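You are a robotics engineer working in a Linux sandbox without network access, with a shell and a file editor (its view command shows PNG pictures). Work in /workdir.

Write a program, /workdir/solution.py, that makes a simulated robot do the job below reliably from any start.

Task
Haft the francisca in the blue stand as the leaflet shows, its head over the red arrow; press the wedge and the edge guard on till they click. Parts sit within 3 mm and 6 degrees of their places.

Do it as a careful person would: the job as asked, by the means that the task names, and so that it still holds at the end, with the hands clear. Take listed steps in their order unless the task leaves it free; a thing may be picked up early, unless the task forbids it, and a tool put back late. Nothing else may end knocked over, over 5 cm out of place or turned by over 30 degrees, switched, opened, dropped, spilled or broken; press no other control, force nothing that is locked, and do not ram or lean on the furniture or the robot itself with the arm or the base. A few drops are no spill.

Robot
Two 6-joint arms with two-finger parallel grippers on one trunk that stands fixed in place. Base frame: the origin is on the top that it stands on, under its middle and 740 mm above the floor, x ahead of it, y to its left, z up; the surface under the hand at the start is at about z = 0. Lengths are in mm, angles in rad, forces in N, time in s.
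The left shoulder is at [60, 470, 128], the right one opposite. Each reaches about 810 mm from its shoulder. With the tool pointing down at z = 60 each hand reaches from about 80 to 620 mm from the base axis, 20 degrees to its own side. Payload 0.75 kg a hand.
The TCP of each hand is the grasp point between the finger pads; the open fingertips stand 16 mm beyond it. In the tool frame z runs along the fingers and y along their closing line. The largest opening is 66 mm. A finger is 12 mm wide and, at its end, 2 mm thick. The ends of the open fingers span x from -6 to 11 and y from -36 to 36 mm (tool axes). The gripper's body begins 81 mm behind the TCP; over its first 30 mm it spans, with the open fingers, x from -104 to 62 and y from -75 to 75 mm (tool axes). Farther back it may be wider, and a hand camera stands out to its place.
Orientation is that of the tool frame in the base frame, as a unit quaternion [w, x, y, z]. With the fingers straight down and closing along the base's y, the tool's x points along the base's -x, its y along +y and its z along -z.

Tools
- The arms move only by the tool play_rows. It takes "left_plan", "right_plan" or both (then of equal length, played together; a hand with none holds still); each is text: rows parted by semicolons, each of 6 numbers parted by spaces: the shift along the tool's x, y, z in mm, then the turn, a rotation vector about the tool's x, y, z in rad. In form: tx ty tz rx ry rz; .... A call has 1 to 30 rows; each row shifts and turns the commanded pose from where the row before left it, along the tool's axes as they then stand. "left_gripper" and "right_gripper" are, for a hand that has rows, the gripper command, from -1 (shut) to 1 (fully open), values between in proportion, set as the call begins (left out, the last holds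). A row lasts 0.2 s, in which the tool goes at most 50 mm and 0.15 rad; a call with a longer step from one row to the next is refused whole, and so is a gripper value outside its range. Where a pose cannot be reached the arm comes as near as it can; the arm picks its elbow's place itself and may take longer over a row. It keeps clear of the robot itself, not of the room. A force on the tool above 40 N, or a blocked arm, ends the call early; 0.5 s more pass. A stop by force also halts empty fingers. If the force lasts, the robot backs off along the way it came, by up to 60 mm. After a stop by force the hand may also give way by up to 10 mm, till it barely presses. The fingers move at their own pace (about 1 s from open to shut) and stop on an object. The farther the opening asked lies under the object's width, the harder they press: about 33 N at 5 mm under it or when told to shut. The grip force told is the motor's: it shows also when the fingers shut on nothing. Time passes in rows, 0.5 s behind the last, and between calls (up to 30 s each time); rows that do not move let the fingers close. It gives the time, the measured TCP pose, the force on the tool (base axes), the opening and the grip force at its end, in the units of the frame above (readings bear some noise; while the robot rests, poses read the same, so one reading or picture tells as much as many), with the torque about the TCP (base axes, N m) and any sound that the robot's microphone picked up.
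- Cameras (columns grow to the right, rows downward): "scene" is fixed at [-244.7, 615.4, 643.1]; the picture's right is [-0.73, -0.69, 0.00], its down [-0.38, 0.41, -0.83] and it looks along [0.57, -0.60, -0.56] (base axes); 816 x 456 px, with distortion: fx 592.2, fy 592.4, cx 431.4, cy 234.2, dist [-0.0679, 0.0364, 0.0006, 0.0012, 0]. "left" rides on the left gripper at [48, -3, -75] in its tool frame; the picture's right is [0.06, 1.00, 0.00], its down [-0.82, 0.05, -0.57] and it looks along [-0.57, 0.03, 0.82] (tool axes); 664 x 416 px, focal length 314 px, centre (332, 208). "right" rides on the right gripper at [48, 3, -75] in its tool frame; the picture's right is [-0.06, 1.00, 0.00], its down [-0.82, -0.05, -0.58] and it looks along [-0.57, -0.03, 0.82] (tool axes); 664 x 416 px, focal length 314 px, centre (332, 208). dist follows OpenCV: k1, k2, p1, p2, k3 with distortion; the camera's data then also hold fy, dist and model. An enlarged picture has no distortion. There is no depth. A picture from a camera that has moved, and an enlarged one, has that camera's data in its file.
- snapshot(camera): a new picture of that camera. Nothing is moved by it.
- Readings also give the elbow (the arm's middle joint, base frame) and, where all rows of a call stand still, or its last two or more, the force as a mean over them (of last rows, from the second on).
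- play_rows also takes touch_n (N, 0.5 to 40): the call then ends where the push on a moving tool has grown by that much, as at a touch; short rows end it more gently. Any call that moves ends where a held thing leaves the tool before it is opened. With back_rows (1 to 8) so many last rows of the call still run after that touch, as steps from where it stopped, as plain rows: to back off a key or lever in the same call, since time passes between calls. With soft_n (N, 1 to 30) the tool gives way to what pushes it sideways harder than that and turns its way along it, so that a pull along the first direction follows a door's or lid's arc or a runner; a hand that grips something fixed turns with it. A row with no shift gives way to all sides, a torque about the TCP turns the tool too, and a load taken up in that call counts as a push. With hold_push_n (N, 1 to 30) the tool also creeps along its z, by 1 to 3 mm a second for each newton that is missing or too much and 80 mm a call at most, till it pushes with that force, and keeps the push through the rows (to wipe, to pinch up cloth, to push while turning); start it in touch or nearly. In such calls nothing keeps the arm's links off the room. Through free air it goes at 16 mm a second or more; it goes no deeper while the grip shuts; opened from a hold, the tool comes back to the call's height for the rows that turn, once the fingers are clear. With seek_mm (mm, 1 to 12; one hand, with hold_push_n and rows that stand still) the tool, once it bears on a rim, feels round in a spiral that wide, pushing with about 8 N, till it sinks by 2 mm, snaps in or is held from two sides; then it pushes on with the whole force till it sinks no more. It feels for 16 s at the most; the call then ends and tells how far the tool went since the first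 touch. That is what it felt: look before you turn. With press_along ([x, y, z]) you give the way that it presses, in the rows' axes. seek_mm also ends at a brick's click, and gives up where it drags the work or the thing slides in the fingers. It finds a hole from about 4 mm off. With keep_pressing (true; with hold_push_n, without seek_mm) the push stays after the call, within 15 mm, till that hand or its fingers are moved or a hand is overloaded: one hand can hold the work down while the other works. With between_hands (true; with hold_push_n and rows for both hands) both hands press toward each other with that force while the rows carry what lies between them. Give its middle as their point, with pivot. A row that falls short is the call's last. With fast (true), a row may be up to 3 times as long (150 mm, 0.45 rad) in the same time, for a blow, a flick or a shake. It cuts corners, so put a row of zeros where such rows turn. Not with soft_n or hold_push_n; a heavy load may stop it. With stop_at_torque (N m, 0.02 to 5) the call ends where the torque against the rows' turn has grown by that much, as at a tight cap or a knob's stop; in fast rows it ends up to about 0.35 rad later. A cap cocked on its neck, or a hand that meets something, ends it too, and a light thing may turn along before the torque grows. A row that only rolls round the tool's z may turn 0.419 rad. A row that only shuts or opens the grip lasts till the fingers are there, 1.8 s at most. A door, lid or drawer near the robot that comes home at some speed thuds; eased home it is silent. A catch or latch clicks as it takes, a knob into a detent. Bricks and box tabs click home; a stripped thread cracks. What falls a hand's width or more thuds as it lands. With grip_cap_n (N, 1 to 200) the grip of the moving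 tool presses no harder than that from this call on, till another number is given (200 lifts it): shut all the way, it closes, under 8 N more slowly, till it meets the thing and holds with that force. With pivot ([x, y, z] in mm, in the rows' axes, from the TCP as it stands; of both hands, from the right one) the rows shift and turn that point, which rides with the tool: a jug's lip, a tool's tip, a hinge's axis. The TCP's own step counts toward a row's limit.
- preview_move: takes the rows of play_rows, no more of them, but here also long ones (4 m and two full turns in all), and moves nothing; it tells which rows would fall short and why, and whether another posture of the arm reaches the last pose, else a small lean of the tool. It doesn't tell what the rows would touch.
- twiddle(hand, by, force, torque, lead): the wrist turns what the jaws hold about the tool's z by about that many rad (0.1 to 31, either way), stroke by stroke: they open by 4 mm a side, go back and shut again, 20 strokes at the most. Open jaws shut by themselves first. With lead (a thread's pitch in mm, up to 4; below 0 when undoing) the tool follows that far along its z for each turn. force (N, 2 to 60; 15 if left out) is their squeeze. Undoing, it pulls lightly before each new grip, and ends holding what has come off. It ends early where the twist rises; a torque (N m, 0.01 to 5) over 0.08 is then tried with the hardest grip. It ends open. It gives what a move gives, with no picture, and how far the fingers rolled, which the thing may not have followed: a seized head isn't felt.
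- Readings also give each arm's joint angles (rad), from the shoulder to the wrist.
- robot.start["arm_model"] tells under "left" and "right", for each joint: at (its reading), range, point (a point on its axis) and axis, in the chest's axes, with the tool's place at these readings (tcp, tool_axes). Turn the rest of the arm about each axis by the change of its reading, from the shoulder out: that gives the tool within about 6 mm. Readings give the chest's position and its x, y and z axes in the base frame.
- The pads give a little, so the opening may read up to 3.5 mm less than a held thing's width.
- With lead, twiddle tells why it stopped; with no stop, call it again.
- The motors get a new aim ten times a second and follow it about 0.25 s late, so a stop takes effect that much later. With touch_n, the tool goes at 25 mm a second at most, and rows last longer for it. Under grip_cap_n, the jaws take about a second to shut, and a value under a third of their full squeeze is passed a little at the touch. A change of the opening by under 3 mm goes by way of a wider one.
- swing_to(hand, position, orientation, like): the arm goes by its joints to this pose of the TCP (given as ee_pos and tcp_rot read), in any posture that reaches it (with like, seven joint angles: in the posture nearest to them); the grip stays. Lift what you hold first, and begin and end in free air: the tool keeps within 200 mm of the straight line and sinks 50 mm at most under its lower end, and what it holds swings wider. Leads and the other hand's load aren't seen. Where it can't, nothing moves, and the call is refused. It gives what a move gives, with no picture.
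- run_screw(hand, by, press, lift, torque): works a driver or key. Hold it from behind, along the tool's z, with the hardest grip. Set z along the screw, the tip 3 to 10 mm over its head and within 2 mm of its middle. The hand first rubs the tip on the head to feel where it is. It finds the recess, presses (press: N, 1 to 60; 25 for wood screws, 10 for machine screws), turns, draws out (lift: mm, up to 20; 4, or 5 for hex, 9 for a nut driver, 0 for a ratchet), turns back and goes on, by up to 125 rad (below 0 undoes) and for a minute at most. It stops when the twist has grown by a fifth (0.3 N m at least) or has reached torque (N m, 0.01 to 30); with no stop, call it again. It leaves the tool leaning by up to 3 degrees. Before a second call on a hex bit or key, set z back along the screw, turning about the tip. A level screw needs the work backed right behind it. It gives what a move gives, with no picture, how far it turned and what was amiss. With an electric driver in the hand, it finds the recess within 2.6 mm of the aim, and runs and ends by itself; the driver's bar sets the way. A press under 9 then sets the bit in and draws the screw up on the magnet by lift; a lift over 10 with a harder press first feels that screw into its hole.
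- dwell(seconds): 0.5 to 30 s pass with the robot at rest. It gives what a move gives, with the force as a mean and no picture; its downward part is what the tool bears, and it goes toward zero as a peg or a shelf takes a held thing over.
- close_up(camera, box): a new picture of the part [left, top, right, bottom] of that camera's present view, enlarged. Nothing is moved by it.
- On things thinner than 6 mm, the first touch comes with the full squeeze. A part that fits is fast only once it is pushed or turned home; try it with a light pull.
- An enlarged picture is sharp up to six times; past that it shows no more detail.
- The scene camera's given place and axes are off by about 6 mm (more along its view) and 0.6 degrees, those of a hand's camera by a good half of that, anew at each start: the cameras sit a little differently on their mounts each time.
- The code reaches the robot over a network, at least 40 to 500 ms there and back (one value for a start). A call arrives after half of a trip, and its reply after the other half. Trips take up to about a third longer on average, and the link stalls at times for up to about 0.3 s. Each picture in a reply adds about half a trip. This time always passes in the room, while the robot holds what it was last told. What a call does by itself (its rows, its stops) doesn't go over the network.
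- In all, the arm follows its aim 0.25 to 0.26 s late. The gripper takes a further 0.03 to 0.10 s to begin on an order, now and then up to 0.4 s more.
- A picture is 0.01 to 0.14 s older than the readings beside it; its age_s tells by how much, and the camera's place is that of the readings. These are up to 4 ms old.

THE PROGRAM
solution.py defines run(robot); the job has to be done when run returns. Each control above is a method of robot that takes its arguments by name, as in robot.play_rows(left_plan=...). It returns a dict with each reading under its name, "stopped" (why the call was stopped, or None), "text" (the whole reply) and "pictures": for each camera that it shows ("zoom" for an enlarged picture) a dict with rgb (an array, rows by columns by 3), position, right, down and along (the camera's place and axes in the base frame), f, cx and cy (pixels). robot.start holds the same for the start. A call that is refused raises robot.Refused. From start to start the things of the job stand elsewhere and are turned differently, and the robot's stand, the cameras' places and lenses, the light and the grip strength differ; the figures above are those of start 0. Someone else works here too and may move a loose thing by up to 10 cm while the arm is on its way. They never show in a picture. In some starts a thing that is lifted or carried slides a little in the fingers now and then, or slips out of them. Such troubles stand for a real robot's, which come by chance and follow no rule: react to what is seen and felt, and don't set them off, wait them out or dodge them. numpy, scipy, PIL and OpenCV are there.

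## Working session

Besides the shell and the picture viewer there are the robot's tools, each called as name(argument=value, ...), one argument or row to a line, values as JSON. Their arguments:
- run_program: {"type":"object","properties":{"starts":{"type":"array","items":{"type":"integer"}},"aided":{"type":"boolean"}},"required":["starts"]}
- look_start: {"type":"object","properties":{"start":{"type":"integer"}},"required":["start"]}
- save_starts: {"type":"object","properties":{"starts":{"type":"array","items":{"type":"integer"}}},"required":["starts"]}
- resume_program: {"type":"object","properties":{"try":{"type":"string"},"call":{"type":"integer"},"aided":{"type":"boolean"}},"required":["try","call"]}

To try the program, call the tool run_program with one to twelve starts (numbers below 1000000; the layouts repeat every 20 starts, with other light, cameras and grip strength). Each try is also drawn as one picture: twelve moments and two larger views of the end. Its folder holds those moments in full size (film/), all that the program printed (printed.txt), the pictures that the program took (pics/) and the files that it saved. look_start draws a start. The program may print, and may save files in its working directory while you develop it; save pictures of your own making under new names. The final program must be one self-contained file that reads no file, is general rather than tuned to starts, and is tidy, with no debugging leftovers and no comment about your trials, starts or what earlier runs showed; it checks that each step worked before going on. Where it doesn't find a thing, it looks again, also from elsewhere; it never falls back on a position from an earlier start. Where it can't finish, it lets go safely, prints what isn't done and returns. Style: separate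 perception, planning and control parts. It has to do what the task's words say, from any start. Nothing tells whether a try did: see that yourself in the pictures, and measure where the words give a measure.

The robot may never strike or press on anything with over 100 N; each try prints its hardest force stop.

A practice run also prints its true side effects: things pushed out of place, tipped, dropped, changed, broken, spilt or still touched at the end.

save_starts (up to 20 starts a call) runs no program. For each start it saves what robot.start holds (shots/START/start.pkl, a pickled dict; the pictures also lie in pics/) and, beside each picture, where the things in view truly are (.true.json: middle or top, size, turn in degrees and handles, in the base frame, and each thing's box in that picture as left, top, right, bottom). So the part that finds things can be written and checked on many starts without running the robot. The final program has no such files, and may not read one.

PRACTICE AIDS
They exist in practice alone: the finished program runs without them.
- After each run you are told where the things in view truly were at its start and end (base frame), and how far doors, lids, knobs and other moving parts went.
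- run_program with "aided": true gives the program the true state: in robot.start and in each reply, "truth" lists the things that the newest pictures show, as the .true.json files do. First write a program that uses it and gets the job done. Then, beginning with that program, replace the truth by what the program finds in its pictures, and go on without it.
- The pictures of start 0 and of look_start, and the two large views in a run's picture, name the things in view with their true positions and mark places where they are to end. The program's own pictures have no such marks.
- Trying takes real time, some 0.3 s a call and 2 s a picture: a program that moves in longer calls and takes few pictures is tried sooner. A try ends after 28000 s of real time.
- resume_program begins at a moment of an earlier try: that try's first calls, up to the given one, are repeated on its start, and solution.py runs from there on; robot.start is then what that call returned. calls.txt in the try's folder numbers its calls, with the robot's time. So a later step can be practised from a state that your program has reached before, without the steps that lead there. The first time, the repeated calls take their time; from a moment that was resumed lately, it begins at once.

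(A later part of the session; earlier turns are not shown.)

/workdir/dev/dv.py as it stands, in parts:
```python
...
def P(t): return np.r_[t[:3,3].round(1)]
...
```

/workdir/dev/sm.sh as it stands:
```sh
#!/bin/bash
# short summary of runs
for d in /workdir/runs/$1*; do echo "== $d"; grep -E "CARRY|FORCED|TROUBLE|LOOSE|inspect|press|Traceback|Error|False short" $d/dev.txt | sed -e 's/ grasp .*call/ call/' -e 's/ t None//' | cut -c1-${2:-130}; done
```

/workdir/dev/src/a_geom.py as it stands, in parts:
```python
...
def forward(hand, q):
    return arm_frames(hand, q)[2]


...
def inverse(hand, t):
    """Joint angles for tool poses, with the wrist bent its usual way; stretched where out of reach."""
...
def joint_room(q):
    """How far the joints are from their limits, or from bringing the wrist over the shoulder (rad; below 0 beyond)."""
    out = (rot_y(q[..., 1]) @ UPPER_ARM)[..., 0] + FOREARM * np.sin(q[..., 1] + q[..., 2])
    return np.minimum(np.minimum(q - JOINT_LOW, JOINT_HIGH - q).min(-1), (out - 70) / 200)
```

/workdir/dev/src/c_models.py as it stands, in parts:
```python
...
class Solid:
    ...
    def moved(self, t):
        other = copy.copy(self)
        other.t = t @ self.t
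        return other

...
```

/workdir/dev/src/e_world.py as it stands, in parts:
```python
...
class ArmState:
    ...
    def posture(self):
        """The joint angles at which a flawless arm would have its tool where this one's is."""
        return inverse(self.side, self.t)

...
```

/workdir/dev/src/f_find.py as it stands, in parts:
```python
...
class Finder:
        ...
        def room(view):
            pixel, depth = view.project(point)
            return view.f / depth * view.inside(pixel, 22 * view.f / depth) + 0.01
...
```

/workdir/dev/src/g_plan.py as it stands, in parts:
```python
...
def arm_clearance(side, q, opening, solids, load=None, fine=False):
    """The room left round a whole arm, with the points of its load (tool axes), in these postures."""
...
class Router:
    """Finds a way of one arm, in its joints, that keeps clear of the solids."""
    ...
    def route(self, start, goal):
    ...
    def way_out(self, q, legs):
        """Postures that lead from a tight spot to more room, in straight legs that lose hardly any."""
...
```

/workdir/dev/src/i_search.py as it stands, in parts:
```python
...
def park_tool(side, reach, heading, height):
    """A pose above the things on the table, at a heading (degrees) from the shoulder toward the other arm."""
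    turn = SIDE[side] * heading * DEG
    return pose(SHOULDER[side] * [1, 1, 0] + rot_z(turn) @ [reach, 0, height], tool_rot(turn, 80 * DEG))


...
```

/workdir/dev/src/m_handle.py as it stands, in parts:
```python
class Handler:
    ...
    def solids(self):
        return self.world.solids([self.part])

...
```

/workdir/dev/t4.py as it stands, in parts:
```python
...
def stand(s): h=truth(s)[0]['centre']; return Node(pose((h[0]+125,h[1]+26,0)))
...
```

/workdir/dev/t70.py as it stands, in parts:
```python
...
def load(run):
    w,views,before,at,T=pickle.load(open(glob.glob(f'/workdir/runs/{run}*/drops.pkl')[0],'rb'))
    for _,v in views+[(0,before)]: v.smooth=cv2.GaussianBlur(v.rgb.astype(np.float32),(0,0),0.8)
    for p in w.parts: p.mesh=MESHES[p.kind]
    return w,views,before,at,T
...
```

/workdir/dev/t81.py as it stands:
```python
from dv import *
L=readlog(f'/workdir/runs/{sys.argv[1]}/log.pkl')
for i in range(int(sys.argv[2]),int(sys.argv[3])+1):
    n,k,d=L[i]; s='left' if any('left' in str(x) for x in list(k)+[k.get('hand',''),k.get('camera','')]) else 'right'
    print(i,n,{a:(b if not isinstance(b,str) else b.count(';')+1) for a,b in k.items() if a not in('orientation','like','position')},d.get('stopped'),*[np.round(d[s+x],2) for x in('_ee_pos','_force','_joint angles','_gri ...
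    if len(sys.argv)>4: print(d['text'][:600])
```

View /workdir/runs/047_start146/film.png

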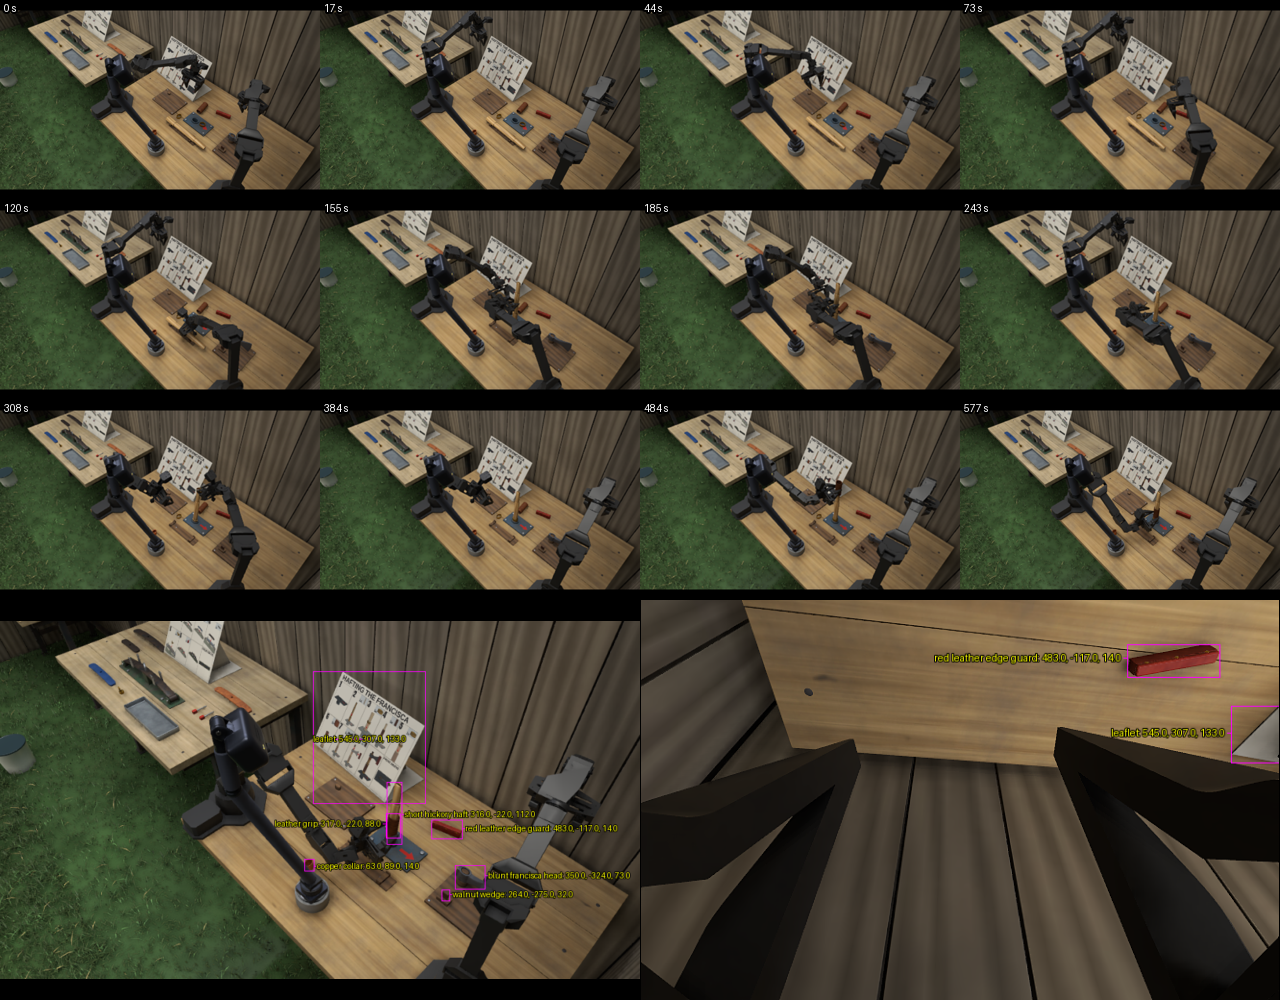

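```bash
cd /workdir/dev; cat src/l_survey.py; cat > t103.py <<'E'
from dv import *
run='/workdir/runs/047_start146'
k,n,w,*_=pickle.load(open(f'{run}/state06.pkl','rb')); w.walls=[x.moved(w.stand.t) for x in WALLS]
for p in w.parts: p.mesh=MESHES[p.kind]
a=w.arms['left']; S=w.solids()+w.arms['right'].solids()
print(P(a.t),a.t[:3,2].round(2),a.width,a.posture.round(2),joint_room(a.posture),JOINT_LOW,JOINT_HIGH)
R=Router('left',a.width,S); print(R.room(a.posture[None]))
for s in S:
    r=arm_clearance('left',a.posture[None],a.width,[s])[0]
    if r<20: print(P(s.t),s.half,r)
for legs in (0,3):
    o=R.way_out(a.posture,legs); print(len(o),P(forward('left',o[-1])),R.room(np.array(o)).round())
print(R.route(a.posture,inverse('left',park_tool('left',*PARKS[0]))) is not None)
E
python t103.py; python t81.py 047_start146 248 256 | cut -c1-260
```

```text
class Survey:
    """Moves the cameras about till the fixtures and the missing parts are found."""

    def __init__(self, world, eyes, arms):
        self.world, self.eyes, self.arms = world, eyes, arms
        self.finder, self.coverage, self.calibrated, self.earlier = None, None, False, {}

    def find_fixtures(self):
        """Finds the stand and the leaflet with the scene camera, moving the arms out of its sight."""
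        world, views = self.world, [self.eyes.view("scene").freeze(self.world.scene)]
        world.unknown = [UNSEEN_THINGS, UNSEEN_LEAFLET]
        for arm in self.arms.values():
            arm.anchor()
            arm.go(raised_tool(arm.state), 30.0)
        for place in PARKS:
            for arm in self.arms.values():
                arm.park(place)
            views.append(self.eyes.view("scene").freeze(world.scene))
            if find_stand(world, views) and find_leaflet(world, views):
                world.scene.expect(world.scene.t, 1.5, 0.2)
                world.walls = [wall.moved(world.stand.t) for wall in WALLS]
                return
        raise Trouble("the stand or the leaflet is not to be seen")

    def explore(self):
        """Finds the fixtures, calibrates the hands on them, and finds the loose parts."""
        world = self.world
        self.find_fixtures()
        for part in world.parts:
            part.put(world.stand.t @ PLACES.get(part.kind, pose()), mm=[2, 2, 1], deg=4)
            part.known = part.examined = part.kind in PLACES
        self.begin(world.stand.t[:3, 3] - 30 * X, 600)
        for side, arm in self.arms.items():
            located = 0
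            for tools in calibration_tools(arm.state, world.stand.t):
                with contextlib.suppress(Trouble):
                    located += self.look(side, tools[arm_clearance(side, inverse(side, tools), OPEN, arm.obstacles()) > 25])
            if not located:
                raise Trouble("the %s hand's camera does not find the stand" % side)
        self.calibrated = True
        self.search()

    def overview(self):
        """A view of the scene camera with both arms out of the way."""
        for arm in self.arms.values():
            arm.park()
        return self.eyes.view("scene").freeze(self.world.scene)

    def remember(self, part):
        """Keeps a view from before a wooden part is first moved, since it would hardly show on wood if it fell."""
        if part.kind in ("haft", "wedge") and part.kind not in self.earlier:
            self.earlier[part.kind] = self.overview()

    def find_again(self, part):
        """Looks for a part that is not where it was thought to be, at first near there."""
        self.begin(part.t[:3, 3] * [1, 1, 0], 220)
        self.search()

    def begin(self, middle, radius):
        self.world.unknown = [UNSEEN_THINGS]
        self.finder, self.coverage = Finder(self.world, self.overview(), self.earlier), Coverage(self.world, middle, radius)

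    def look(self, side, tools):
        """Takes a view from the first of the tool poses that can be reached, and enlarges what it brings up."""
        make_room(self.arms, side)
        self.arms[side].travel(*tools[:4])
        view, finder = self.eyes.view(side), self.finder
        located = self.eyes.locate_hand(side, view)
        if located or self.arms[side].state.doubt < 0.8 * DEG:
            node = Node(view.t, 1.5, 0.4)
            finder.wide.append(view.freeze(node))
            self.coverage.mark(view, self.world.fixtures)
            for point, border in finder.wishes(view):
                close = [other for other in finder.close if other.inside(other.project(point)[0], 2.8 * border - 78)]
                if len(close) < 3 and all(other.chain != view.chain for other in close) and view.project(point)[1] < 520:
                    finder.close.append(self.eyes.zoom(side, point[None], border).freeze(node))
        return located

    def next_look(self, sighting):
        """A hand and its tool poses for a new view of a sighting, or else of the table where least is known."""
        found = []
        for side, arm in self.arms.items():
            solids = self.world.solids()
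            if sighting:
                _, point, views = sighting
                tools = viewpoints(arm.state, [point], solids, point - views[-1].t[:3, 3], rise=0.45, ranges=(240, 300))
                found.append((len(tools), side, tools))
            else:
                tools, gain = self.coverage.tools(arm.state, solids)
                found.append((gain, side, tools))
        return max(found, key=first)[1:]

    def search(self):
        world, missing, visited = self.world, self.finder.missing(), []
        for count in range(24):
            left = self.finder.solve()
            if not self.finder.missing():
                break
            if count in (6, 15):
                self.coverage = Coverage(world, world.stand.t[:3, 3], 900)
            left = [s for s in left if sum(np.linalg.norm(s[1] - point) < 30 for point in visited) < 2 and count % 3 < 2]
            visited += [point for _, point, _ in left[:1]]
            with contextlib.suppress(Trouble):
                self.look(*self.next_look(left[0] if left else None))
        else:
            raise Trouble("cannot find the " + " and the ".join(part.kind for part in self.finder.missing()))
        for part in missing:
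            lay_flat(world, part)
        world.unknown, self.finder = [], None
[286.8 -33.5 104.6] [ 0.98 -0.19 -0.03] 51.2 [ 1.51  0.73  1.58 -1.72  1.36  2.29] 0.42206211664182647 [-1.   -1.    0.55 -2.75  0.28 -2.85] [2.2  1.15 2.9  2.75 2.08 2.85]
[-45.37]
[ 0.  0. 72.] [36. 36. 28.] 12.838938481935926
[300.    0.   52.5] [400.  600.   52.5] -45.37387284714034
[314.7 -18.9 107.6] [15.   10.9  83.75] -2.7774573265736073
13 [ 286.8 -153.5  104.6] [-45. -45. -45. -45. -45. -45. -45. -45. -45. -45. -45. -45. -30.]
13 [ 286.8 -153.5  104.6] [-45. -45. -45. -45. -45. -45. -45. -45. -45. -45. -45. -45. -30.]
False
248 play_rows {'left_plan': 3} None [297.2 -36.1  97.7] [-1.4  9.7  4.2] [ 1.46  0.74  0.    1.68 -1.93  1.33  2.44] 35.5
249 play_rows {'left_plan': 4} None [297.1 -35.7  92.1] [-0.3  0.1  3.2] [ 1.46  0.74  0.    1.68 -1.94  1.33  2.46] 35.5
250 play_rows {'left_plan': 3} None [297.1 -35.6  91.4] [-0.5 -0.8  4.1] [ 1.46  0.75  0.    1.68 -1.94  1.34  2.47] 35.5
251 play_rows {'left_plan': 3} None [296.9 -36.   91.3] [-1.1  6.5  8.6] [ 1.46  0.75  0.    1.68 -1.95  1.34  2.47] 35.6
252 play_rows {'left_plan': 3} None [297.  -36.1  91.2] [ 0.1  0.6 -1.6] [ 1.46  0.75  0.    1.68 -1.95  1.34  2.47] 35.6
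253 play_rows {'left_plan': 1, 'left_gripper': 0.4311698107196975} None [297.1 -36.1  91.3] [-0.2  0.1 -1.1] [ 1.46  0.75  0.    1.68 -1.95  1.34  2.47] 47.2
254 play_rows {'left_plan': 5} None [271.1 -28.6  91.4] [  2.1 -10.2  -7.5] [ 1.52  0.73  0.    1.72 -1.9   1.38  2.48] 47.2
255 play_rows {'left_plan': 30} stopped in row 5 (left hand): the force on the tool passed its limit at 45 N (the readings are from after the stop); the commanded pose is now the measured one [274.  -50.2 113.3] [-1.4 -8.1 -3.3] [ 1.53  0.75  0.    1.55 -1.79 Traceback (most recent call last):
  File "/workdir/dev/t81.py", line 4, in <module>
    n,k,d=L[i]; s='left' if any('left' in str(x) for x in list(k)+[k.get('hand',''),k.get('camera','')]) else 'right'
          ~^^^
IndexError: list index out of range
```

```bash
cd /workdir/dev; ./sm.sh 047_start153 150 | head -70; grep -n -m1 -A28 "CARRY haft" /workdir/runs/047_start153/dev.txt | cut -c1-200; grep -n "def misfits" -A22 src/f_find.py; grep -n "def best_guess" -A32 src/f_find.py; grep -n "def likeness" -A25 src/*.py
```

```text
== /workdir/runs/047_start153
CARRY grip left cost 3.6 spot [ 80. 160.  45.] w 37 open 59 back 50 call 48
  press 2 short 0.5 off 2.9 turn 1.1 [ 0.6  2.2 16. ] []
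CARRY haft right cost 1.1 spot None w 30 open 52 back 50 call 75
  press 2 short 2.3 off 2.5 turn 0.6 [-1.   2.2  4.1] []
  inspect True short 52.5 off 0.3 turn 1.3 twists [1.3]
  LOOSE short 43.4 off 11.5 turn 3.2 -> False short 41.6 off 6.7 turn 1.2
  advance 5 False short 41.6 off 6.7 turn 1.2 [ -0.2 -10.4   5. ]
  press 1 short 27.2 off 12.8 turn 3.1 [-1.6 -0.9 20. ] []
  inspect True short 52.6 off 0.4 turn 2.6 twists [2.6]
  LOOSE short 47.1 off 13.4 turn 3.7 -> False short 45.7 off 5.4 turn 1.2
  advance 5 False short 45.7 off 5.4 turn 1.2 [  0.  -10.7   5.1]
  press 1 short 30.4 off 14.3 turn 3.5 [-1.  -0.5 21.1] []
  inspect True short 52.8 off 0.5 turn 0.7 twists [0.7]
  LOOSE short 46.2 off 12.6 turn 3.6 -> False short 44.4 off 4.5 turn 1.1
  advance 5 False short 44.4 off 4.5 turn 1.1 [ -1.1 -10.3   5.1]
  press 1 short 30.4 off 14.0 turn 3.6 [-0.9 -1.  21.7] []
  inspect True short 52.6 off 0.5 turn 0.9 twists [0.9]
  !! TROUBLE the haft does not go home call 174
CARRY haft left cost 0.0 spot None w 22 open 44 back 50 call 174
  !! TROUBLE the haft is not where it was thought to be call 182
CARRY haft left cost 0.0 spot None w 22 open 44 back 50 call 187
  !! TROUBLE the haft does not lie in the fingers as it should call 215
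  press 2 short -0.8 off 3.2 turn 0.9 [ 0.9 -1.8  3.9] []
CARRY haft right cost 0.2 spot None w 30 open 52 back 50 call 228
  !! TROUBLE the haft is not between the fingers as it should be call 241
  !! TROUBLE cannot find the haft call 308
CARRY haft left cost 2.8 spot None w 30 open 52 back 50 call 312
CARRY haft left cost 3.9 spot None w 30 open 52 back 50 call 318
  !! TROUBLE the left arm finds no clear way call 330
  press 2 short -0.7 off 1.5 turn 0.4 [-0.4  0.5 13.6] []
CARRY haft left cost 4.7 spot None w 30 open 52 back 50 call 342
  press 2 short -0.8 off 1.7 turn 0.5 [-1.  -2.4  7.6] []
  inspect True short 0.0 off 0.2 turn 3.1 twists [3.1]
  press 3 short 0.1 off 2.7 turn 0.8 [-1.8  1.8  8.7] []
  inspect True short 0.1 off 0.4 turn 0.9 twists [-0.9]
CARRY ring left cost 1.0 spot None w 37 open 48 back 50 call 393
CARRY ring left cost 1.1 spot None w 32 open 54 back 50 call 401
  press 3 short -1.3 off 1.2 turn 0.7 [-0.2  4.9 10.8] []
  inspect True short -0.3 off 0.6 turn 1.2 twists [-0.7 -0.1]
CARRY grip left cost 0.2 spot None w 38 open 60 back 50 call 444
  FORCED MISS ['grip', [7, 0, 0]]
  LOOSE short 229.1 off 1.9 turn 1.2 -> True short 215.2 off 1.1 turn 0.3
  press 3 short -1.6 off 1.3 turn 0.8 [-0.1  4.   8.9] []
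  inspect True short 0.4 off 0.5 turn 0.2 twists [-1.  -0.1 -0.1]
CARRY ring right cost 0.2 spot None w 37 open 59 back 50 call 507
  press 2 short 0.1 off 1.6 turn 0.5 [-0.1  0.3  7.5] []
  inspect True short 0.2 off 0.5 turn 1.4 twists [-1.1 -0.  -0.2 -0.6]
CARRY collar left cost 0.8 spot None w 25 open 47 back 50 call 551
  FORCED MISS ['collar', [0, -5, 0]]
  LOOSE short 76.6 off 0.4 turn 1.3 -> True short 67.7 off 2.1 turn 0.5
  LOOSE short 59.7 off 3.2 turn 4.2 -> True short 50.5 off 2.6 turn 0.4
  LOOSE short 18.5 off 2.8 turn 1.5 -> True short 6.7 off 2.6 turn 0.3
  press 5 short -10.6 off 3.1 turn 0.8 [  7.7 -10.5   4. ] []
  inspect True short -0.4 off 0.9 turn 1.7 twists [ 1.6 -0.2  0.  -0.7 -1.2]
CARRY head right cost 0.4 spot None w 12 open 34 back 50 call 602
  FORCED MISS ['head', [0, 6, 0]]
  !! TROUBLE the head does not lie in the fingers as it should call 629
  press 4 short -12.6 off 1.0 turn 0.2 [ 0.5 -0.4  0. ] []
CARRY head right cost 0.4 spot None w 12 open 34 back 50 call 644
  press 2 short -0.4 off 2.0 turn 0.8 [0.3 1.1 3.1] []
  inspect True short 0.1 off 0.5 turn 1.7 twists [-0.8 -0.1 -0.  -0.5 -1.3  0.2]
CARRY wedge right cost 1.0 spot None w 20 open 42 back 50 call 687
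  press 3 short -0.2 off 1.3 turn 1.1 [ 3.1 11.1  8.7] ['snap']
  inspect True short -0.7 off 0.1 turn 0.4 twists [ 0.1 -0.1  0.  -0.5 -1.  -0.6  0.1]
CARRY guard right cost 0.0 spot None w 15 open 37 back 50 call 715
  FORCED MISS ['guard', [-4, 0, 0]]
  press 1 short 6.9 off 10.5 turn 1.8 [ -5.4 -11.7   1.6] ['snap']
  press 3 short -7.9 off 3.7 turn 0.4 [-6.1 -7.6  0.7] ['snap', 'snap']
  inspect True short 1.1 off 0.2 turn 0.3 twists [-0.7 -0.1 -0.  -0.6 -1.1  0.6 -0.1  0.2]
50:CARRY haft right cost 1.1 spot None w 30 open 52 back 50 grasp [ -1.8  -6.7 149.2] call 75 t None
51-  travel right [197. -59.  77.] err 2.2 call 77
52-   fit 7 haft [0.76] E[ 0.3 -1.  -0.4] y0 t90/90 L 1.06 arm 1.0/0.1
53-   fit 8 haft [0.75] E[ 0.3 -0.9 -0.1] y0 t90/90 L 1.03 arm 0.3/0.2
54-  take [ 1.   0.2  0.4 -0.1  0.2 -0.2] width 27.8
55-   hold 9 0.95 [ 0.8 -0.3  0.4 -0.  -0.4  0.1] 27.8 E[-0.3 -1.7 -0.2] y0 t90/90
56-  travel right [309. -20. 192.] err 3.1 call 89
57-  travel left [351. 123.  60.] err 2.6 call 90
58-  locate left True [ 0.3  0.   0.7 -0.2  0.1  0.1]
59-   hold  0.94 [-0.   0.7 -1.4  0.5 -0.1  0.1] 27.8 E[-0.  -0.9  0. ] y-1 t1/1
60-   fit 10 haft [0.72 0.74 0.88] E[-0.5 -0.9  0. ] y-1 t1/1 L 1.01 arm 0.0/0.0 0.5/0.2
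61-   blind None [(309, 424), (89, 301), (86, 540)]
62-  measure gate 60.0 short 72.1 off 1.5 turn 1.0 lean 0
63-  aligned 5 short 64.9 off 1.0 turn 0.4
64-  advance 48.0 True short 50.8 off 1.3 turn 0.4 [-0.5 -3.   0.4]
65-  advance 7 True short 10.2 off 2.0 turn 0.4 [-1.3 -4.5  2.2]
66-  press 2 short 2.3 off 2.5 turn 0.6 [-1.   2.2  4.1] []
67-   fit 11 haft [0.76 0.28 0.73] E[ 0.3 -1.2 52.5] y0 t0/0 L 0.84 arm 0.0/0.0 0.2/0.1
68-  inspect True short 52.5 off 0.3 turn 1.3 twists [1.3]
69-  travel right [264. -10. 178.] err 1.7 call 108
70-  take [-1.8 -1.5 -1.   0.2  0.5  0.2] width 27.6
71-  LOOSE short 43.4 off 11.5 turn 3.2 -> False short 41.6 off 6.7 turn 1.2
72-  advance 5 False short 41.6 off 6.7 turn 1.2 [ -0.2 -10.4   5. ]
73-  press 1 short 27.2 off 12.8 turn 3.1 [-1.6 -0.9 20. ] []
74-   fit 12 haft [0.67 0.27 0.78] E[-0.1 -1.3 52.6] y1 t0/0 L 0.83 arm 0.0/0.0 0.1/0.0
75-  inspect True short 52.6 off 0.4 turn 2.6 twists [2.6]
76-  travel right [267. -11. 177.] err 3.8 call 129
77-  take [-0.4  1.3  0.4 -0.2 -0.1 -0.5] width 27.7
78-  LOOSE short 47.1 off 13.4 turn 3.7 -> False short 45.7 off 5.4 turn 1.2
440:def misfits(part):
441-    """The poses that a part may have on its base: caught on the way in, or the guard swung with the head."""
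442-    if part.kind == "guard":
443-        return [part.base.t @ pose(rot=rot_z(a * DEG)) @ part.home for a in (0, 2, -2, 4, -4, 6, -6, 9, -9)]
444-    return [part.seat(short) for short in np.arange(0, part.gates[0] + 1, 8)]
445-
446-
447-def best_guess(views, part, guesses, others, cameras=(), favour=0.03):
448-    """Fits a part from each guess and leaves it at the fit that the views bear out best, favouring the first.
449-
450-    A guess gains nothing by lying outside a view that shows the first one.
451-    """
452-    found, starts, node, count = [], [camera.t for camera in cameras], part.node, 0
453-    for k, t in enumerate(guesses):
454-        node.t = node.prior = inv(chain_pose(part.chain[:-1])) @ t
455-        scores = likenesses(Fit(views, [part], [node, *cameras], (7, 4, 2, 1.2), others, 160), part, others)
456-        count = count if k else len(scores)
457-        score = float(np.mean(scores + [0.4] * (count - len(scores)) or [0.0]))
458-        found.append((score + favour * (k == 0), score, node.t, node.t if k else node.prior))
459-        for camera, start in zip(cameras, starts):
460-            camera.t = start
461-    _, score, node.t, node.prior = max(found, key=first)
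462-    return score
447:def best_guess(views, part, guesses, others, cameras=(), favour=0.03):
448-    """Fits a part from each guess and leaves it at the fit that the views bear out best, favouring the first.
449-
450-    A guess gains nothing by lying outside a view that shows the first one.
451-    """
452-    found, starts, node, count = [], [camera.t for camera in cameras], part.node, 0
453-    for k, t in enumerate(guesses):
454-        node.t = node.prior = inv(chain_pose(part.chain[:-1])) @ t
455-        scores = likenesses(Fit(views, [part], [node, *cameras], (7, 4, 2, 1.2), others, 160), part, others)
456-        count = count if k else len(scores)
457-        score = float(np.mean(scores + [0.4] * (count - len(scores)) or [0.0]))
458-        found.append((score + favour * (k == 0), score, node.t, node.t if k else node.prior))
459-        for camera, start in zip(cameras, starts):
460-            camera.t = start
461-    _, score, node.t, node.prior = max(found, key=first)
462-    return score
463-
464-
465-def lay_flat(world, part):
466-    """Sets a part down flat where it is nearly so, has even ground and leans on no other part."""
467-    t, mesh = part.t, part.mesh
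468-    ups = [t[:3, 2], unit(Z - t[2, 2] * t[:3, 2])] if part.kind in TUBES else t[:3, :3].T
469-    up = max((axis * np.sign(axis[2]) for axis in ups), key=lambda axis: axis[2])
470-    flat = turned(t, log_rot(turn_onto(up, Z)), apply(t, mesh.middle))
471-    points = apply(flat, mesh.v)
472-    ground = world.ground(points)
473-    rise = ground.max() - points[:, 2].min()
474-    others = [solid for other in world.known_parts([part]) for solid in other.solids()]
475-    if (angle_between(up, Z) * mesh.radius < 5.5 and np.ptp(ground) < 1 and abs(rise) < 7
476-            and clearance(apply(t, PART_POINTS[part.kind]), others) > 3):
477-        part.put(shifted(flat, rise * Z), mm=[3, 3, 0.3], deg=[0.5, 0.5, 8])
src/d_paint.py:66:def likenesses(fit, part, others):
src/d_paint.py-67-    """How well (up to about 1.3) edges and colour together bear out a fitted part, in each view that shows it."""
src/d_paint.py-68-    return [match.support.mean() + paint_fill(match.view, part, others) / 3
src/d_paint.py-69-            for match in fit.matches if match.body is part and match.count > 15]
src/d_paint.py-70-
src/d_paint.py-71-
src/d_paint.py:72:def likeness(fit, part, others):
src/d_paint.py-73-    return float(np.mean(likenesses(fit, part, others) or [0.0]))
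src/d_paint.py-74-
src/d_paint.py-75-
src/d_paint.py-76-def silhouette(shape, triangles):
src/d_paint.py-77-    """A mask of these triangles, given in pixels."""
src/d_paint.py-78-    mask = np.zeros(shape, np.uint8)
src/d_paint.py-79-    for corners in np.rint(np.clip(triangles, -4000, 4000) * 8).astype(np.int32):
src/d_paint.py-80-        cv2.fillConvexPoly(mask, corners, 1, cv2.LINE_8, 3)
src/d_paint.py-81-    return mask
src/d_paint.py-82-
src/d_paint.py-83-
src/d_paint.py-84-def covered(view, bodies, grow):
src/d_paint.py-85-    """The pixels of a view that these bodies take up, with a border of grow mm."""
src/d_paint.py-86-    mask = np.zeros(view.rgb.shape[:2], bool)
src/d_paint.py-87-    for body in bodies:
src/d_paint.py-88-        triangles = view.triangles([body])
src/d_paint.py-89-        triangles = triangles[(triangles[:, :, 2] > 10).all(1)]
src/d_paint.py-90-        if len(triangles):
src/d_paint.py-91-            size = 2 * int(grow * view.f / np.median(triangles[:, :, 2])) + 3
src/d_paint.py-92-            mask |= cv2.dilate(silhouette(mask.shape, view.pixels(triangles)), np.ones((size, size))) > 0
src/d_paint.py-93-    return mask
src/d_paint.py-94-
src/d_paint.py-95-
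src/d_paint.py-96-class Patch:
src/d_paint.py-97-    """What speaks for and against a paint round a point, seen square on from a view's camera."""
```

```bash
cd /workdir/dev; cp /workdir/runs/047_start153/o011_haft.jpg /workdir/pics/a.jpg; sed -n 1,75p src/d_paint.py; cat src/f_eyes.py
```

```text
# ======================================================================================
# Perception: telling the materials by their colour
# ======================================================================================

# A colour is log(red / green), log(blue / green) and log(green), each less that of the table.
# A paint covers a stretch of the first two, with a width, and a range of the third.
SHADES = [(WOOD, (-0.02, 0.04), (0.08, -0.14), 0.03, (-1.0, 1.0)),
          (WALNUT, (0.01, 0.17), (0.09, 0.04), 0.03, (-1.6, -0.15)),
          (BLUE, (-0.45, 0.53), (-0.27, 0.42), 0.035, (-1.5, 0.1)),
          (PAPER, (-0.18, 0.30), (-0.16, 0.28), 0.025, (0.1, 1.2)),
          (STEEL, (-0.24, 0.44), (-0.14, 0.30), 0.03, (-1.0, 1.0)),
          (BLACK, (-0.20, 0.38), (0.02, -0.02), 0.05, (-4.0, -1.1)),
          (BLACK, (-0.75, 0.15), (-0.35, -0.1), 0.1, (-3.0, 0.0)),
          (BRASS, (0.08, -0.42), (0.30, -1.50), 0.08, (-1.8, 0.3)),
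          (BRASS, (-0.20, -0.08), (0.06, -0.50), 0.05, (0.0, 1.2)),
          (RUST, (0.24, 0.06), (0.60, -0.80), 0.055, (-2.5, 0.4)),
          (RUST, (0.58, -0.35), (0.85, -0.65), 0.09, (-2.8, -1.0)),
          (RED, (0.58, 0.28), (1.15, 0.18), 0.08, (-2.0, 0.0)),
          (RED, (0.72, 0.05), (1.02, -0.08), 0.10, (-2.8, -0.8))]


def colours(rgb):
    red, green, blue = np.moveaxis(np.log(rgb + np.float32(4)), -1, 0)
    return np.stack([red - green, blue - green, green], -1)


def paint_chances(rgb, table):
    """For each paint and pixel, the chance that the pixel shows that paint."""
    u, v, light = np.moveaxis(colours(rgb) - np.float32(table), -1, 0)
    noise = (1.2 / (rgb[..., 1] + 4)) ** 2
    like = np.zeros((RED + 1, *u.shape), np.float32)
    for paint, (u0, v0), (u1, v1), width, (low, high) in SHADES:
        du, dv = u1 - u0, v1 - v0
        along = np.clip(((u - u0) * du + (v - v0) * dv) / (du * du + dv * dv), 0, 1)
        miss = ((u - u0 - along * du) ** 2 + (v - v0 - along * dv) ** 2) / (width ** 2 + noise)
        miss += ((light - np.clip(light, low, high)) / 0.2) ** 2
        like[paint] = np.maximum(like[paint], (1 + miss / 6) ** -4)
    return like / (like.sum(0) + 0.002)


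def evidence_weights(paint):
    """How much (-1 to 1) the sight of each paint speaks for this one."""
    weights = np.float32([-1] * BLACK + [0] + [-0.2] * 3)
    weights[paint] = 1
    weights[RUST] = {RED: 0.4, WALNUT: 0.8}.get(paint, weights[RUST])
    weights[BLUE] = {STEEL: -0.1}.get(paint, weights[BLUE])
    return weights


def paint_fill(view, part, others):
    """How well (-1 to 1) a part's paint covers what a view should show of it."""
    mesh, t = part.mesh, part.t
    sights = apply(inv(t), view.t[:3, 3]) - mesh.specks
    weights = (sights * mesh.normal[mesh.speck_faces]).sum(1) / np.linalg.norm(sights, axis=1) ** 3
    points, weights = apply(t, mesh.specks[weights > 0]), weights[weights > 0]
    weights *= view.shows(points, dict.fromkeys([part, *others]))
    return evidence_weights(part.paint) @ view.sample(view.paints, points) @ weights / max(weights.sum(), 1e-9)


# Steel mirrors what lies round it, so that the head shows less like its model than the other parts do.
LEAST_LIKENESS = {kind: 0.45 if kind == "head" else 0.55 for kind in MESHES}


def likenesses(fit, part, others):
    """How well (up to about 1.3) edges and colour together bear out a fitted part, in each view that shows it."""
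    return [match.support.mean() + paint_fill(match.view, part, others) / 3
            for match in fit.matches if match.body is part and match.count > 15]


def likeness(fit, part, others):
    return float(np.mean(likenesses(fit, part, others) or [0.0]))




# ======================================================================================
# Perception: taking pictures and measuring in them
# ======================================================================================

class Eyes:
    """Takes pictures, and keeps the table's colour as each camera sees it."""

    SPOTS = spread(0, 500, -440, 440, 0, 26, 45)

    def __init__(self, robot, world):
        self.robot, self.world, self.samples = robot, world, {camera: np.zeros((0, 3)) for camera in (*HANDS, "scene")}

    def chain(self, camera):
        arm = self.world.arms.get(camera)
        return [arm.node, arm.mount] if arm else [self.world.scene]

    def view(self, camera, picture=None):
        picture = picture or self.robot.snapshot(camera=camera)["pictures"][camera]
        arm = self.world.arms.get(camera)
        if arm:
            arm.move(camera_pose(picture) @ inv(arm.told_mount))
        view = View(picture, self.chain(camera), self.world.blockers(camera))
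        if len(self.samples[camera]) < 2500:
            spots = self.SPOTS[self.world.ground(self.SPOTS) == 0]
            u, v = np.rint(view.project(spots[view.shows(spots)])[0]).astype(int).T
            self.samples[camera] = np.vstack([self.samples[camera], colours(view.smooth[v, u])])
        view.table = np.median(self.samples[camera], 0) if len(self.samples[camera]) else np.zeros(3)
        return view

    def zoom(self, camera, points, border=15.0):
        """An enlarged view of these points with a border (mm) round them."""
        lens = self.robot.start["pictures"][camera]
        size = np.array(lens["rgb"].shape[1::-1])
        local = apply(inv(chain_pose(self.chain(camera))), points)
        pixels = local[:, :2] / np.maximum(local[:, 2:], 10) * lens["f"] + [lens["cx"], lens["cy"]]
        span = np.ptp(pixels, axis=0) + 2 * border * lens["f"] / max(local[:, 2].mean(), 10)
        half = size / 2 * np.clip((span / size).max(), 1 / 5, 1)
        middle = np.clip((pixels.min(0) + pixels.max(0)) / 2, half, size - half)
        corners = [int(v) for v in (*(middle - half), *(middle + half))]
        return self.view(camera, self.robot.close_up(camera=camera, box=corners)["pictures"]["zoom"])

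    def learn(self, fit):
        """Takes what a fit says of the hands into their calibration."""
        for arm in self.world.arms.values():
            if arm.node in fit.free:
                arm.calibration.learn(arm.node, arm.q, fit.covariance(arm.node))

    def find_mount(self, side, view):
        """Finds how a hand's camera sits from where its finger tips show."""
        arm = self.world.arms[side]
        shift, _, _ = best_shift(view, arm.tips, 30)
        arm.mount.t = step(arm.mount.t, np.r_[-shift / view.f * 80, 0, 0, 0, 0])
        Fit([view], arm.tips, [arm.mount], (4, 2, 1))

    def locate_hand(self, side, view):
        """Finds a hand's true pose from the fixtures in its camera's view, and tells whether that worked."""
        arm, fixtures = self.world.arms[side], self.world.fixtures
        doubt = arm.doubt
        for span in ([3 * doubt] if doubt > 0.6 * DEG else []) + [2 * DEG]:
            rolls = np.arange(-span, span, 1.5 * DEG) if span > 2 * DEG else [0.0]
            shift, roll, _ = best_shift(view, fixtures, view.f * span * 1.1, rolls, self.world.known_parts())
            turn = view.t[:3, :3] @ [shift[1] / view.f, -shift[0] / view.f, -roll]
            arm.node.t = turned(arm.node.t, turn, view.t[:3, 3])
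        fit = Fit([view], fixtures, [arm.node], (10, 5, 2.5, 1.5), self.world.known_parts())
        good = fit.support() > 0.45 and fit.seen() > 100
        if good:
            self.learn(fit)
        arm.calibration.node(arm.node, arm.q)
        return good

    def measure(self, views, bodies, nodes):
        """Fits the bodies, the fixtures and the first view's fingers, with these nodes and the cameras free to move."""
        cameras = list(dict.fromkeys(view.chain[0] for view in views))
        tips = [tip for arm in self.world.arms.values() if arm.node is cameras[0] and views[1:] for tip in arm.tips]
        return Fit(views, bodies + self.world.fixtures + tips, cameras + nodes, (5, 3, 1.5, 1), self.world.known_parts())


def blind_line(fit, views, part, bases, point, way):
    """The line, across a part's way in, along which the views do not tell how it stands to its bases; else None."""
    info, flat = 0.02 * np.eye(3), np.eye(3) - np.outer(way, way)
    for view in views:
        if min(fit.found(view, [part], point, 120), fit.found(view, bases, point, 70)) > 25:
            sight = unit(point - view.t[:3, 3])
            info += np.eye(3) - np.outer(sight, sight)
    spreads, lines = np.linalg.eigh(flat @ np.linalg.inv(info) @ flat)
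    return lines[:, -1] if spreads[-1] > 5 else None
```

View /workdir/pics/a.jpg

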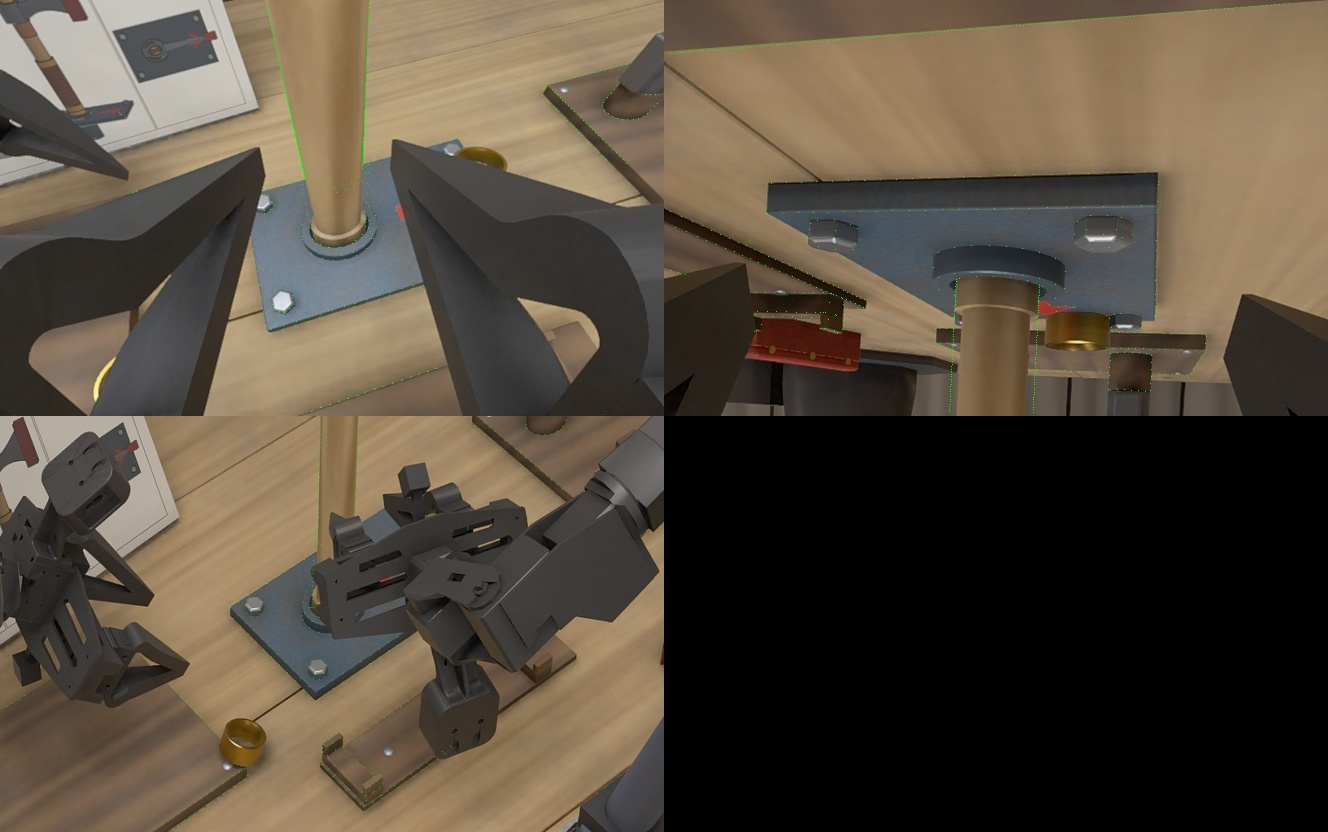

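```bash
cd /workdir/dev; sed -n 1,251p src/e_world.py | sed -n '95,251p'; python t81.py 047_start153 100 108 | cut -c1-200; grep -n "haft" src/c_models.py
```

```text
        """The spread (rad) of the tool's orientation."""
        return np.sqrt(np.diag(np.linalg.inv(self.node.info))[3:].max())

    @property
    def posture(self):
        """The joint angles at which a flawless arm would have its tool where this one's is."""
        return inverse(self.side, self.t)

    def solids(self):
        return arm_solids(self.side, self.t, self.width)

    def hold(self, part):
        """Takes a part to be between the pads, where it can slide and swivel but hardly turn otherwise."""
        part.put(part.t, [self.node])
        part.node.expect(part.node.t, 2, [0.8, 4, 0.8], PAD)
        self.held = part

    def let_go(self):
        self.held.put(self.held.t)
        self.held = None


def arm_solids(side, tool, opening):
    half = opening / 2 + 24
    fingers = [Solid(-26, 32, -half, half, -81, -30), Solid(-12, 16, -half + 6, half - 6, -30, 16)]
    frames = (*arm_frames(side, inverse(side, tool))[:2], tool, tool)
    return [solid.moved(t) for t, solids in zip(frames, LINK_SOLIDS + (fingers,)) for solid in solids]


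class Part(Body):
    """One of the things to be put together. Its pose hangs from the room, a hand or the part that carries it."""

    def __init__(self, kind, base, home, gates, out=Z):
        """Its seat is the pose home on a base, entered against out through openings at the distances in gates."""
        self.kind, self.node = kind, Node(pose())
        super().__init__(MESHES[kind], self.node)
        self.base, self.home, self.gates, self.out = base, home, gates, out
        self.paint, self.moves, self.failed_picks = self.mesh.paint[0], 0, []
        self.known = self.examined = self.fitted = False

    def put(self, t, parents=(), mm=1.0, deg=1.0):
        """Sets the part's pose in the room, from now on riding with the parents."""
        self.chain, self.known = [*parents, self.node], True
        self.node.t = inv(chain_pose(parents)) @ t
        self.node.expect(self.node.t, mm, deg)

    def trade_places(self, other):
        """Swaps all that is known of where two like parts lie."""
        for name in ("node", "chain", "examined", "moves", "failed_picks"):
            mine, theirs = getattr(self, name), getattr(other, name)
            setattr(self, name, theirs)
            setattr(other, name, mine)

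    def solids(self, t=None):
        return [solid.moved(self.t if t is None else t) for solid in SOLIDS[self.kind]]

    def seat(self, short=0.0):
        """The part's pose this far short of its seat, on its base as that stands or is going to."""
        pending = isinstance(self.base, Part) and not self.base.fitted
        return (self.base.seat() if pending else self.base.t) @ shifted(self.home, short * self.out)

    def twist(self):
        """How far the part is turned from its seat about its own z."""
        return gap(self.seat(), self.t)[5]

    def doubt_twist(self, deg):
        """Sets the prior's spread for the part's turn about its own z."""
        covariance = np.linalg.inv(self.node.info)
        covariance[5], covariance[:, 5], covariance[5, 5] = 0, 0, (deg * DEG) ** 2
        self.node.info = np.linalg.inv(covariance)

    def relabel(self, symmetry):
        self.node.t = self.node.t @ symmetry
        self.node.prior = self.node.prior @ symmetry
        axes = np.kron(np.eye(2), symmetry[:3, :3])
        self.node.info = axes.T @ self.node.info @ axes

    def mount(self):
        """Takes the part to sit on its base, with the play that it has there."""
        self.put(self.seat(), self.base.chain)
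        tilt = 0.8 if self.kind in ("haft", *CLICKING) else 2.0
        self.node.expect(self.node.t, 0.7 + 1.5 * self.out, [tilt, tilt, 0.8 if self.kind in CLICKING else 3])

    def accept(self):
        """Takes the part to be fitted. How an oval is turned shows too poorly from the side to be measured anew."""
        self.fitted = True
        if self.kind in OVALS:
            self.doubt_twist(0.7)
            self.node.prior = self.node.prior @ pose(rot=rot_z(self.twist()))


def assembly(stand):
    """The parts in the leaflet's order."""
    def on_haft(kind, z, levels):
        return Part(kind, haft, pose((0, 0, z)), [level - z - MESHES[kind].low[2] for level in levels])
    haft = Part("haft", stand, pose((0, 0, -44), rot_z(-np.pi / 2)), [60.0])
    sleeves = [on_haft(kind, z, (HAFT_TIP, HAFT_SHOULDER)) for kind, z in (("ring", 75), ("grip", 127), ("ring", 179))]
    collar, head, wedge = (on_haft(kind, z, [HAFT_TIP]) for kind, z in (("collar", 249.5), ("head", 263.5), ("wedge", 287)))
    return [haft, *sleeves, collar, head, wedge, Part("guard", head, pose((116, 0, 39), rot_y(np.pi / 2)), [19.0], X)]


class World:
    def __init__(self, reading, pictures):
        self.arms = {side: ArmState(side, reading, pictures[side]) for side in HANDS}
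        self.scene = Node(camera_pose(pictures["scene"]), 10, 0.8)
        self.stand, self.leaflet, self.unknown, self.sounds = Node(pose()), None, [], []
        self.fixtures = [Body(mesh, self.stand) for mesh in FIXTURES.values()]
        self.trunk, self.keep_outs, self.walls = Body(TRUNK_MESH), WIDE_KEEP_OUTS, []
        self.parts = assembly(self.fixtures[0])

    def update(self, reading):
        for arm in self.arms.values():
            arm.update(reading)

    def known_parts(self, but=()):
        return [part for part in self.parts if part.known and part not in but]

    def fitted_parts(self):
        return [part for part in self.parts if part.fitted]

    def bodies(self):
        return self.known_parts() + self.fixtures

    def explained(self, view, paint):
        """The known things that could be taken in a view for a part of this paint, or hide it."""
        alike = {RED: [Body(ARROW, self.stand)], WALNUT: self.fixtures[1:], STEEL: view.blockers}
        return self.known_parts() + alike.get(paint, [])

    def fixture_solids(self):
        return [solid.moved(self.stand.t) for solid in FIXTURE_SOLIDS]

    def fixed_solids(self):
        leaflet = [solid.moved(self.leaflet.t) for solid in LEAFLET_SOLIDS] if self.leaflet else []
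        return [TABLE, *self.walls, *TRUNK, *ARM_BASES, *self.keep_outs, *leaflet, *self.fixture_solids()]

    def ground(self, points):
        """The height of the table or fixture under each point."""
        heights = np.zeros(len(points))
        for solid in self.fixture_solids():
            top = solid.t[2, 3] + solid.half[2]
            heights = np.maximum(heights, top * (solid.distance(points * [1, 1, 0] + (top - 1) * Z) < 0))
        return heights

    def solids(self, but=()):
        return self.fixed_solids() + self.unknown + [s for part in self.known_parts(but) for s in part.solids()]

    def blockers(self, camera):
        """What may stand in a camera's sight, other than the things of the job."""
        found = [self.trunk] + ([self.leaflet] if self.leaflet else [])
        for side, arm in self.arms.items():
            found += arm.tips + arm.roots + (arm.bodies[:2] if side == camera else arm.bodies)
        return found


def camera_pose(picture):
    u, _, v = np.linalg.svd(np.c_[picture["right"], picture["down"], picture["along"]])
    return pose(picture["position"], u @ v)
100 play_rows {'right_plan': 4} None [316.4 -32.7 106.4] [-1.1  2.1  3.3] [ 1.4   0.67  0.    1.35 -1.08  1.5  -1.03] 27.8
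101 play_rows {'right_plan': 3} None [316.4 -32.4 105.8] [-1.   2.2  4.1] [ 1.4   0.67  0.    1.35 -1.09  1.49 -1.02] 27.8
102 play_rows {'right_plan': 4} None [316.4 -32.5 105.9] [-1.9 -4.4 -3.6] [ 1.4   0.67  0.    1.35 -1.09  1.5  -1.02] 27.8
103 play_rows {'right_plan': 1, 'right_gripper': 0.197635332692097} None [316.5 -32.5 106.2] [ 0.2 -1.7 -3.2] [ 1.4   0.67  0.    1.35 -1.09  1.5  -1.03] 39.7
104 play_rows {'right_plan': 7} None [271.7 -19.6 127.2] [ 0.5  0.7 -5.1] [ 1.49  0.66  0.    1.29 -1.05  1.6  -1.05] 39.7
105 snapshot {'camera': 1} None
106 close_up {'camera': 1, 'box': [188, 21, 484, 206]} None
107 close_up {'camera': 1, 'box': [366, 192, 530, 283]} None
108 play_rows {'right_plan': 9} None [271.1 -23.4 174. ] [ 0.6 13.1 -1. ] [ 1.49  0.58  0.    1.27 -1.05  1.64 -1.17] 39.7
4:# The parts' frames have z along the haft and x along the oval's long axis, toward the edge.
25:def haft_mesh():
72:    "haft": haft_mesh(),
126:    "haft": [rod(18, 13.4, 0, 68), rod(15, 10.9, 68, 235.5), rod(12.5, 8.5, 235.5, 312)],
136:OVALS = ("haft", *TUBES)
138:SYMMETRIES = {"haft": HALF_TURNS[:2], "ring": HALF_TURNS, "grip": HALF_TURNS, "collar": HALF_TURNS,
148:PLACES = {"haft": pose((-120, 130, 25), rot_x(np.pi / 2) @ rot_z(0.21)),
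```

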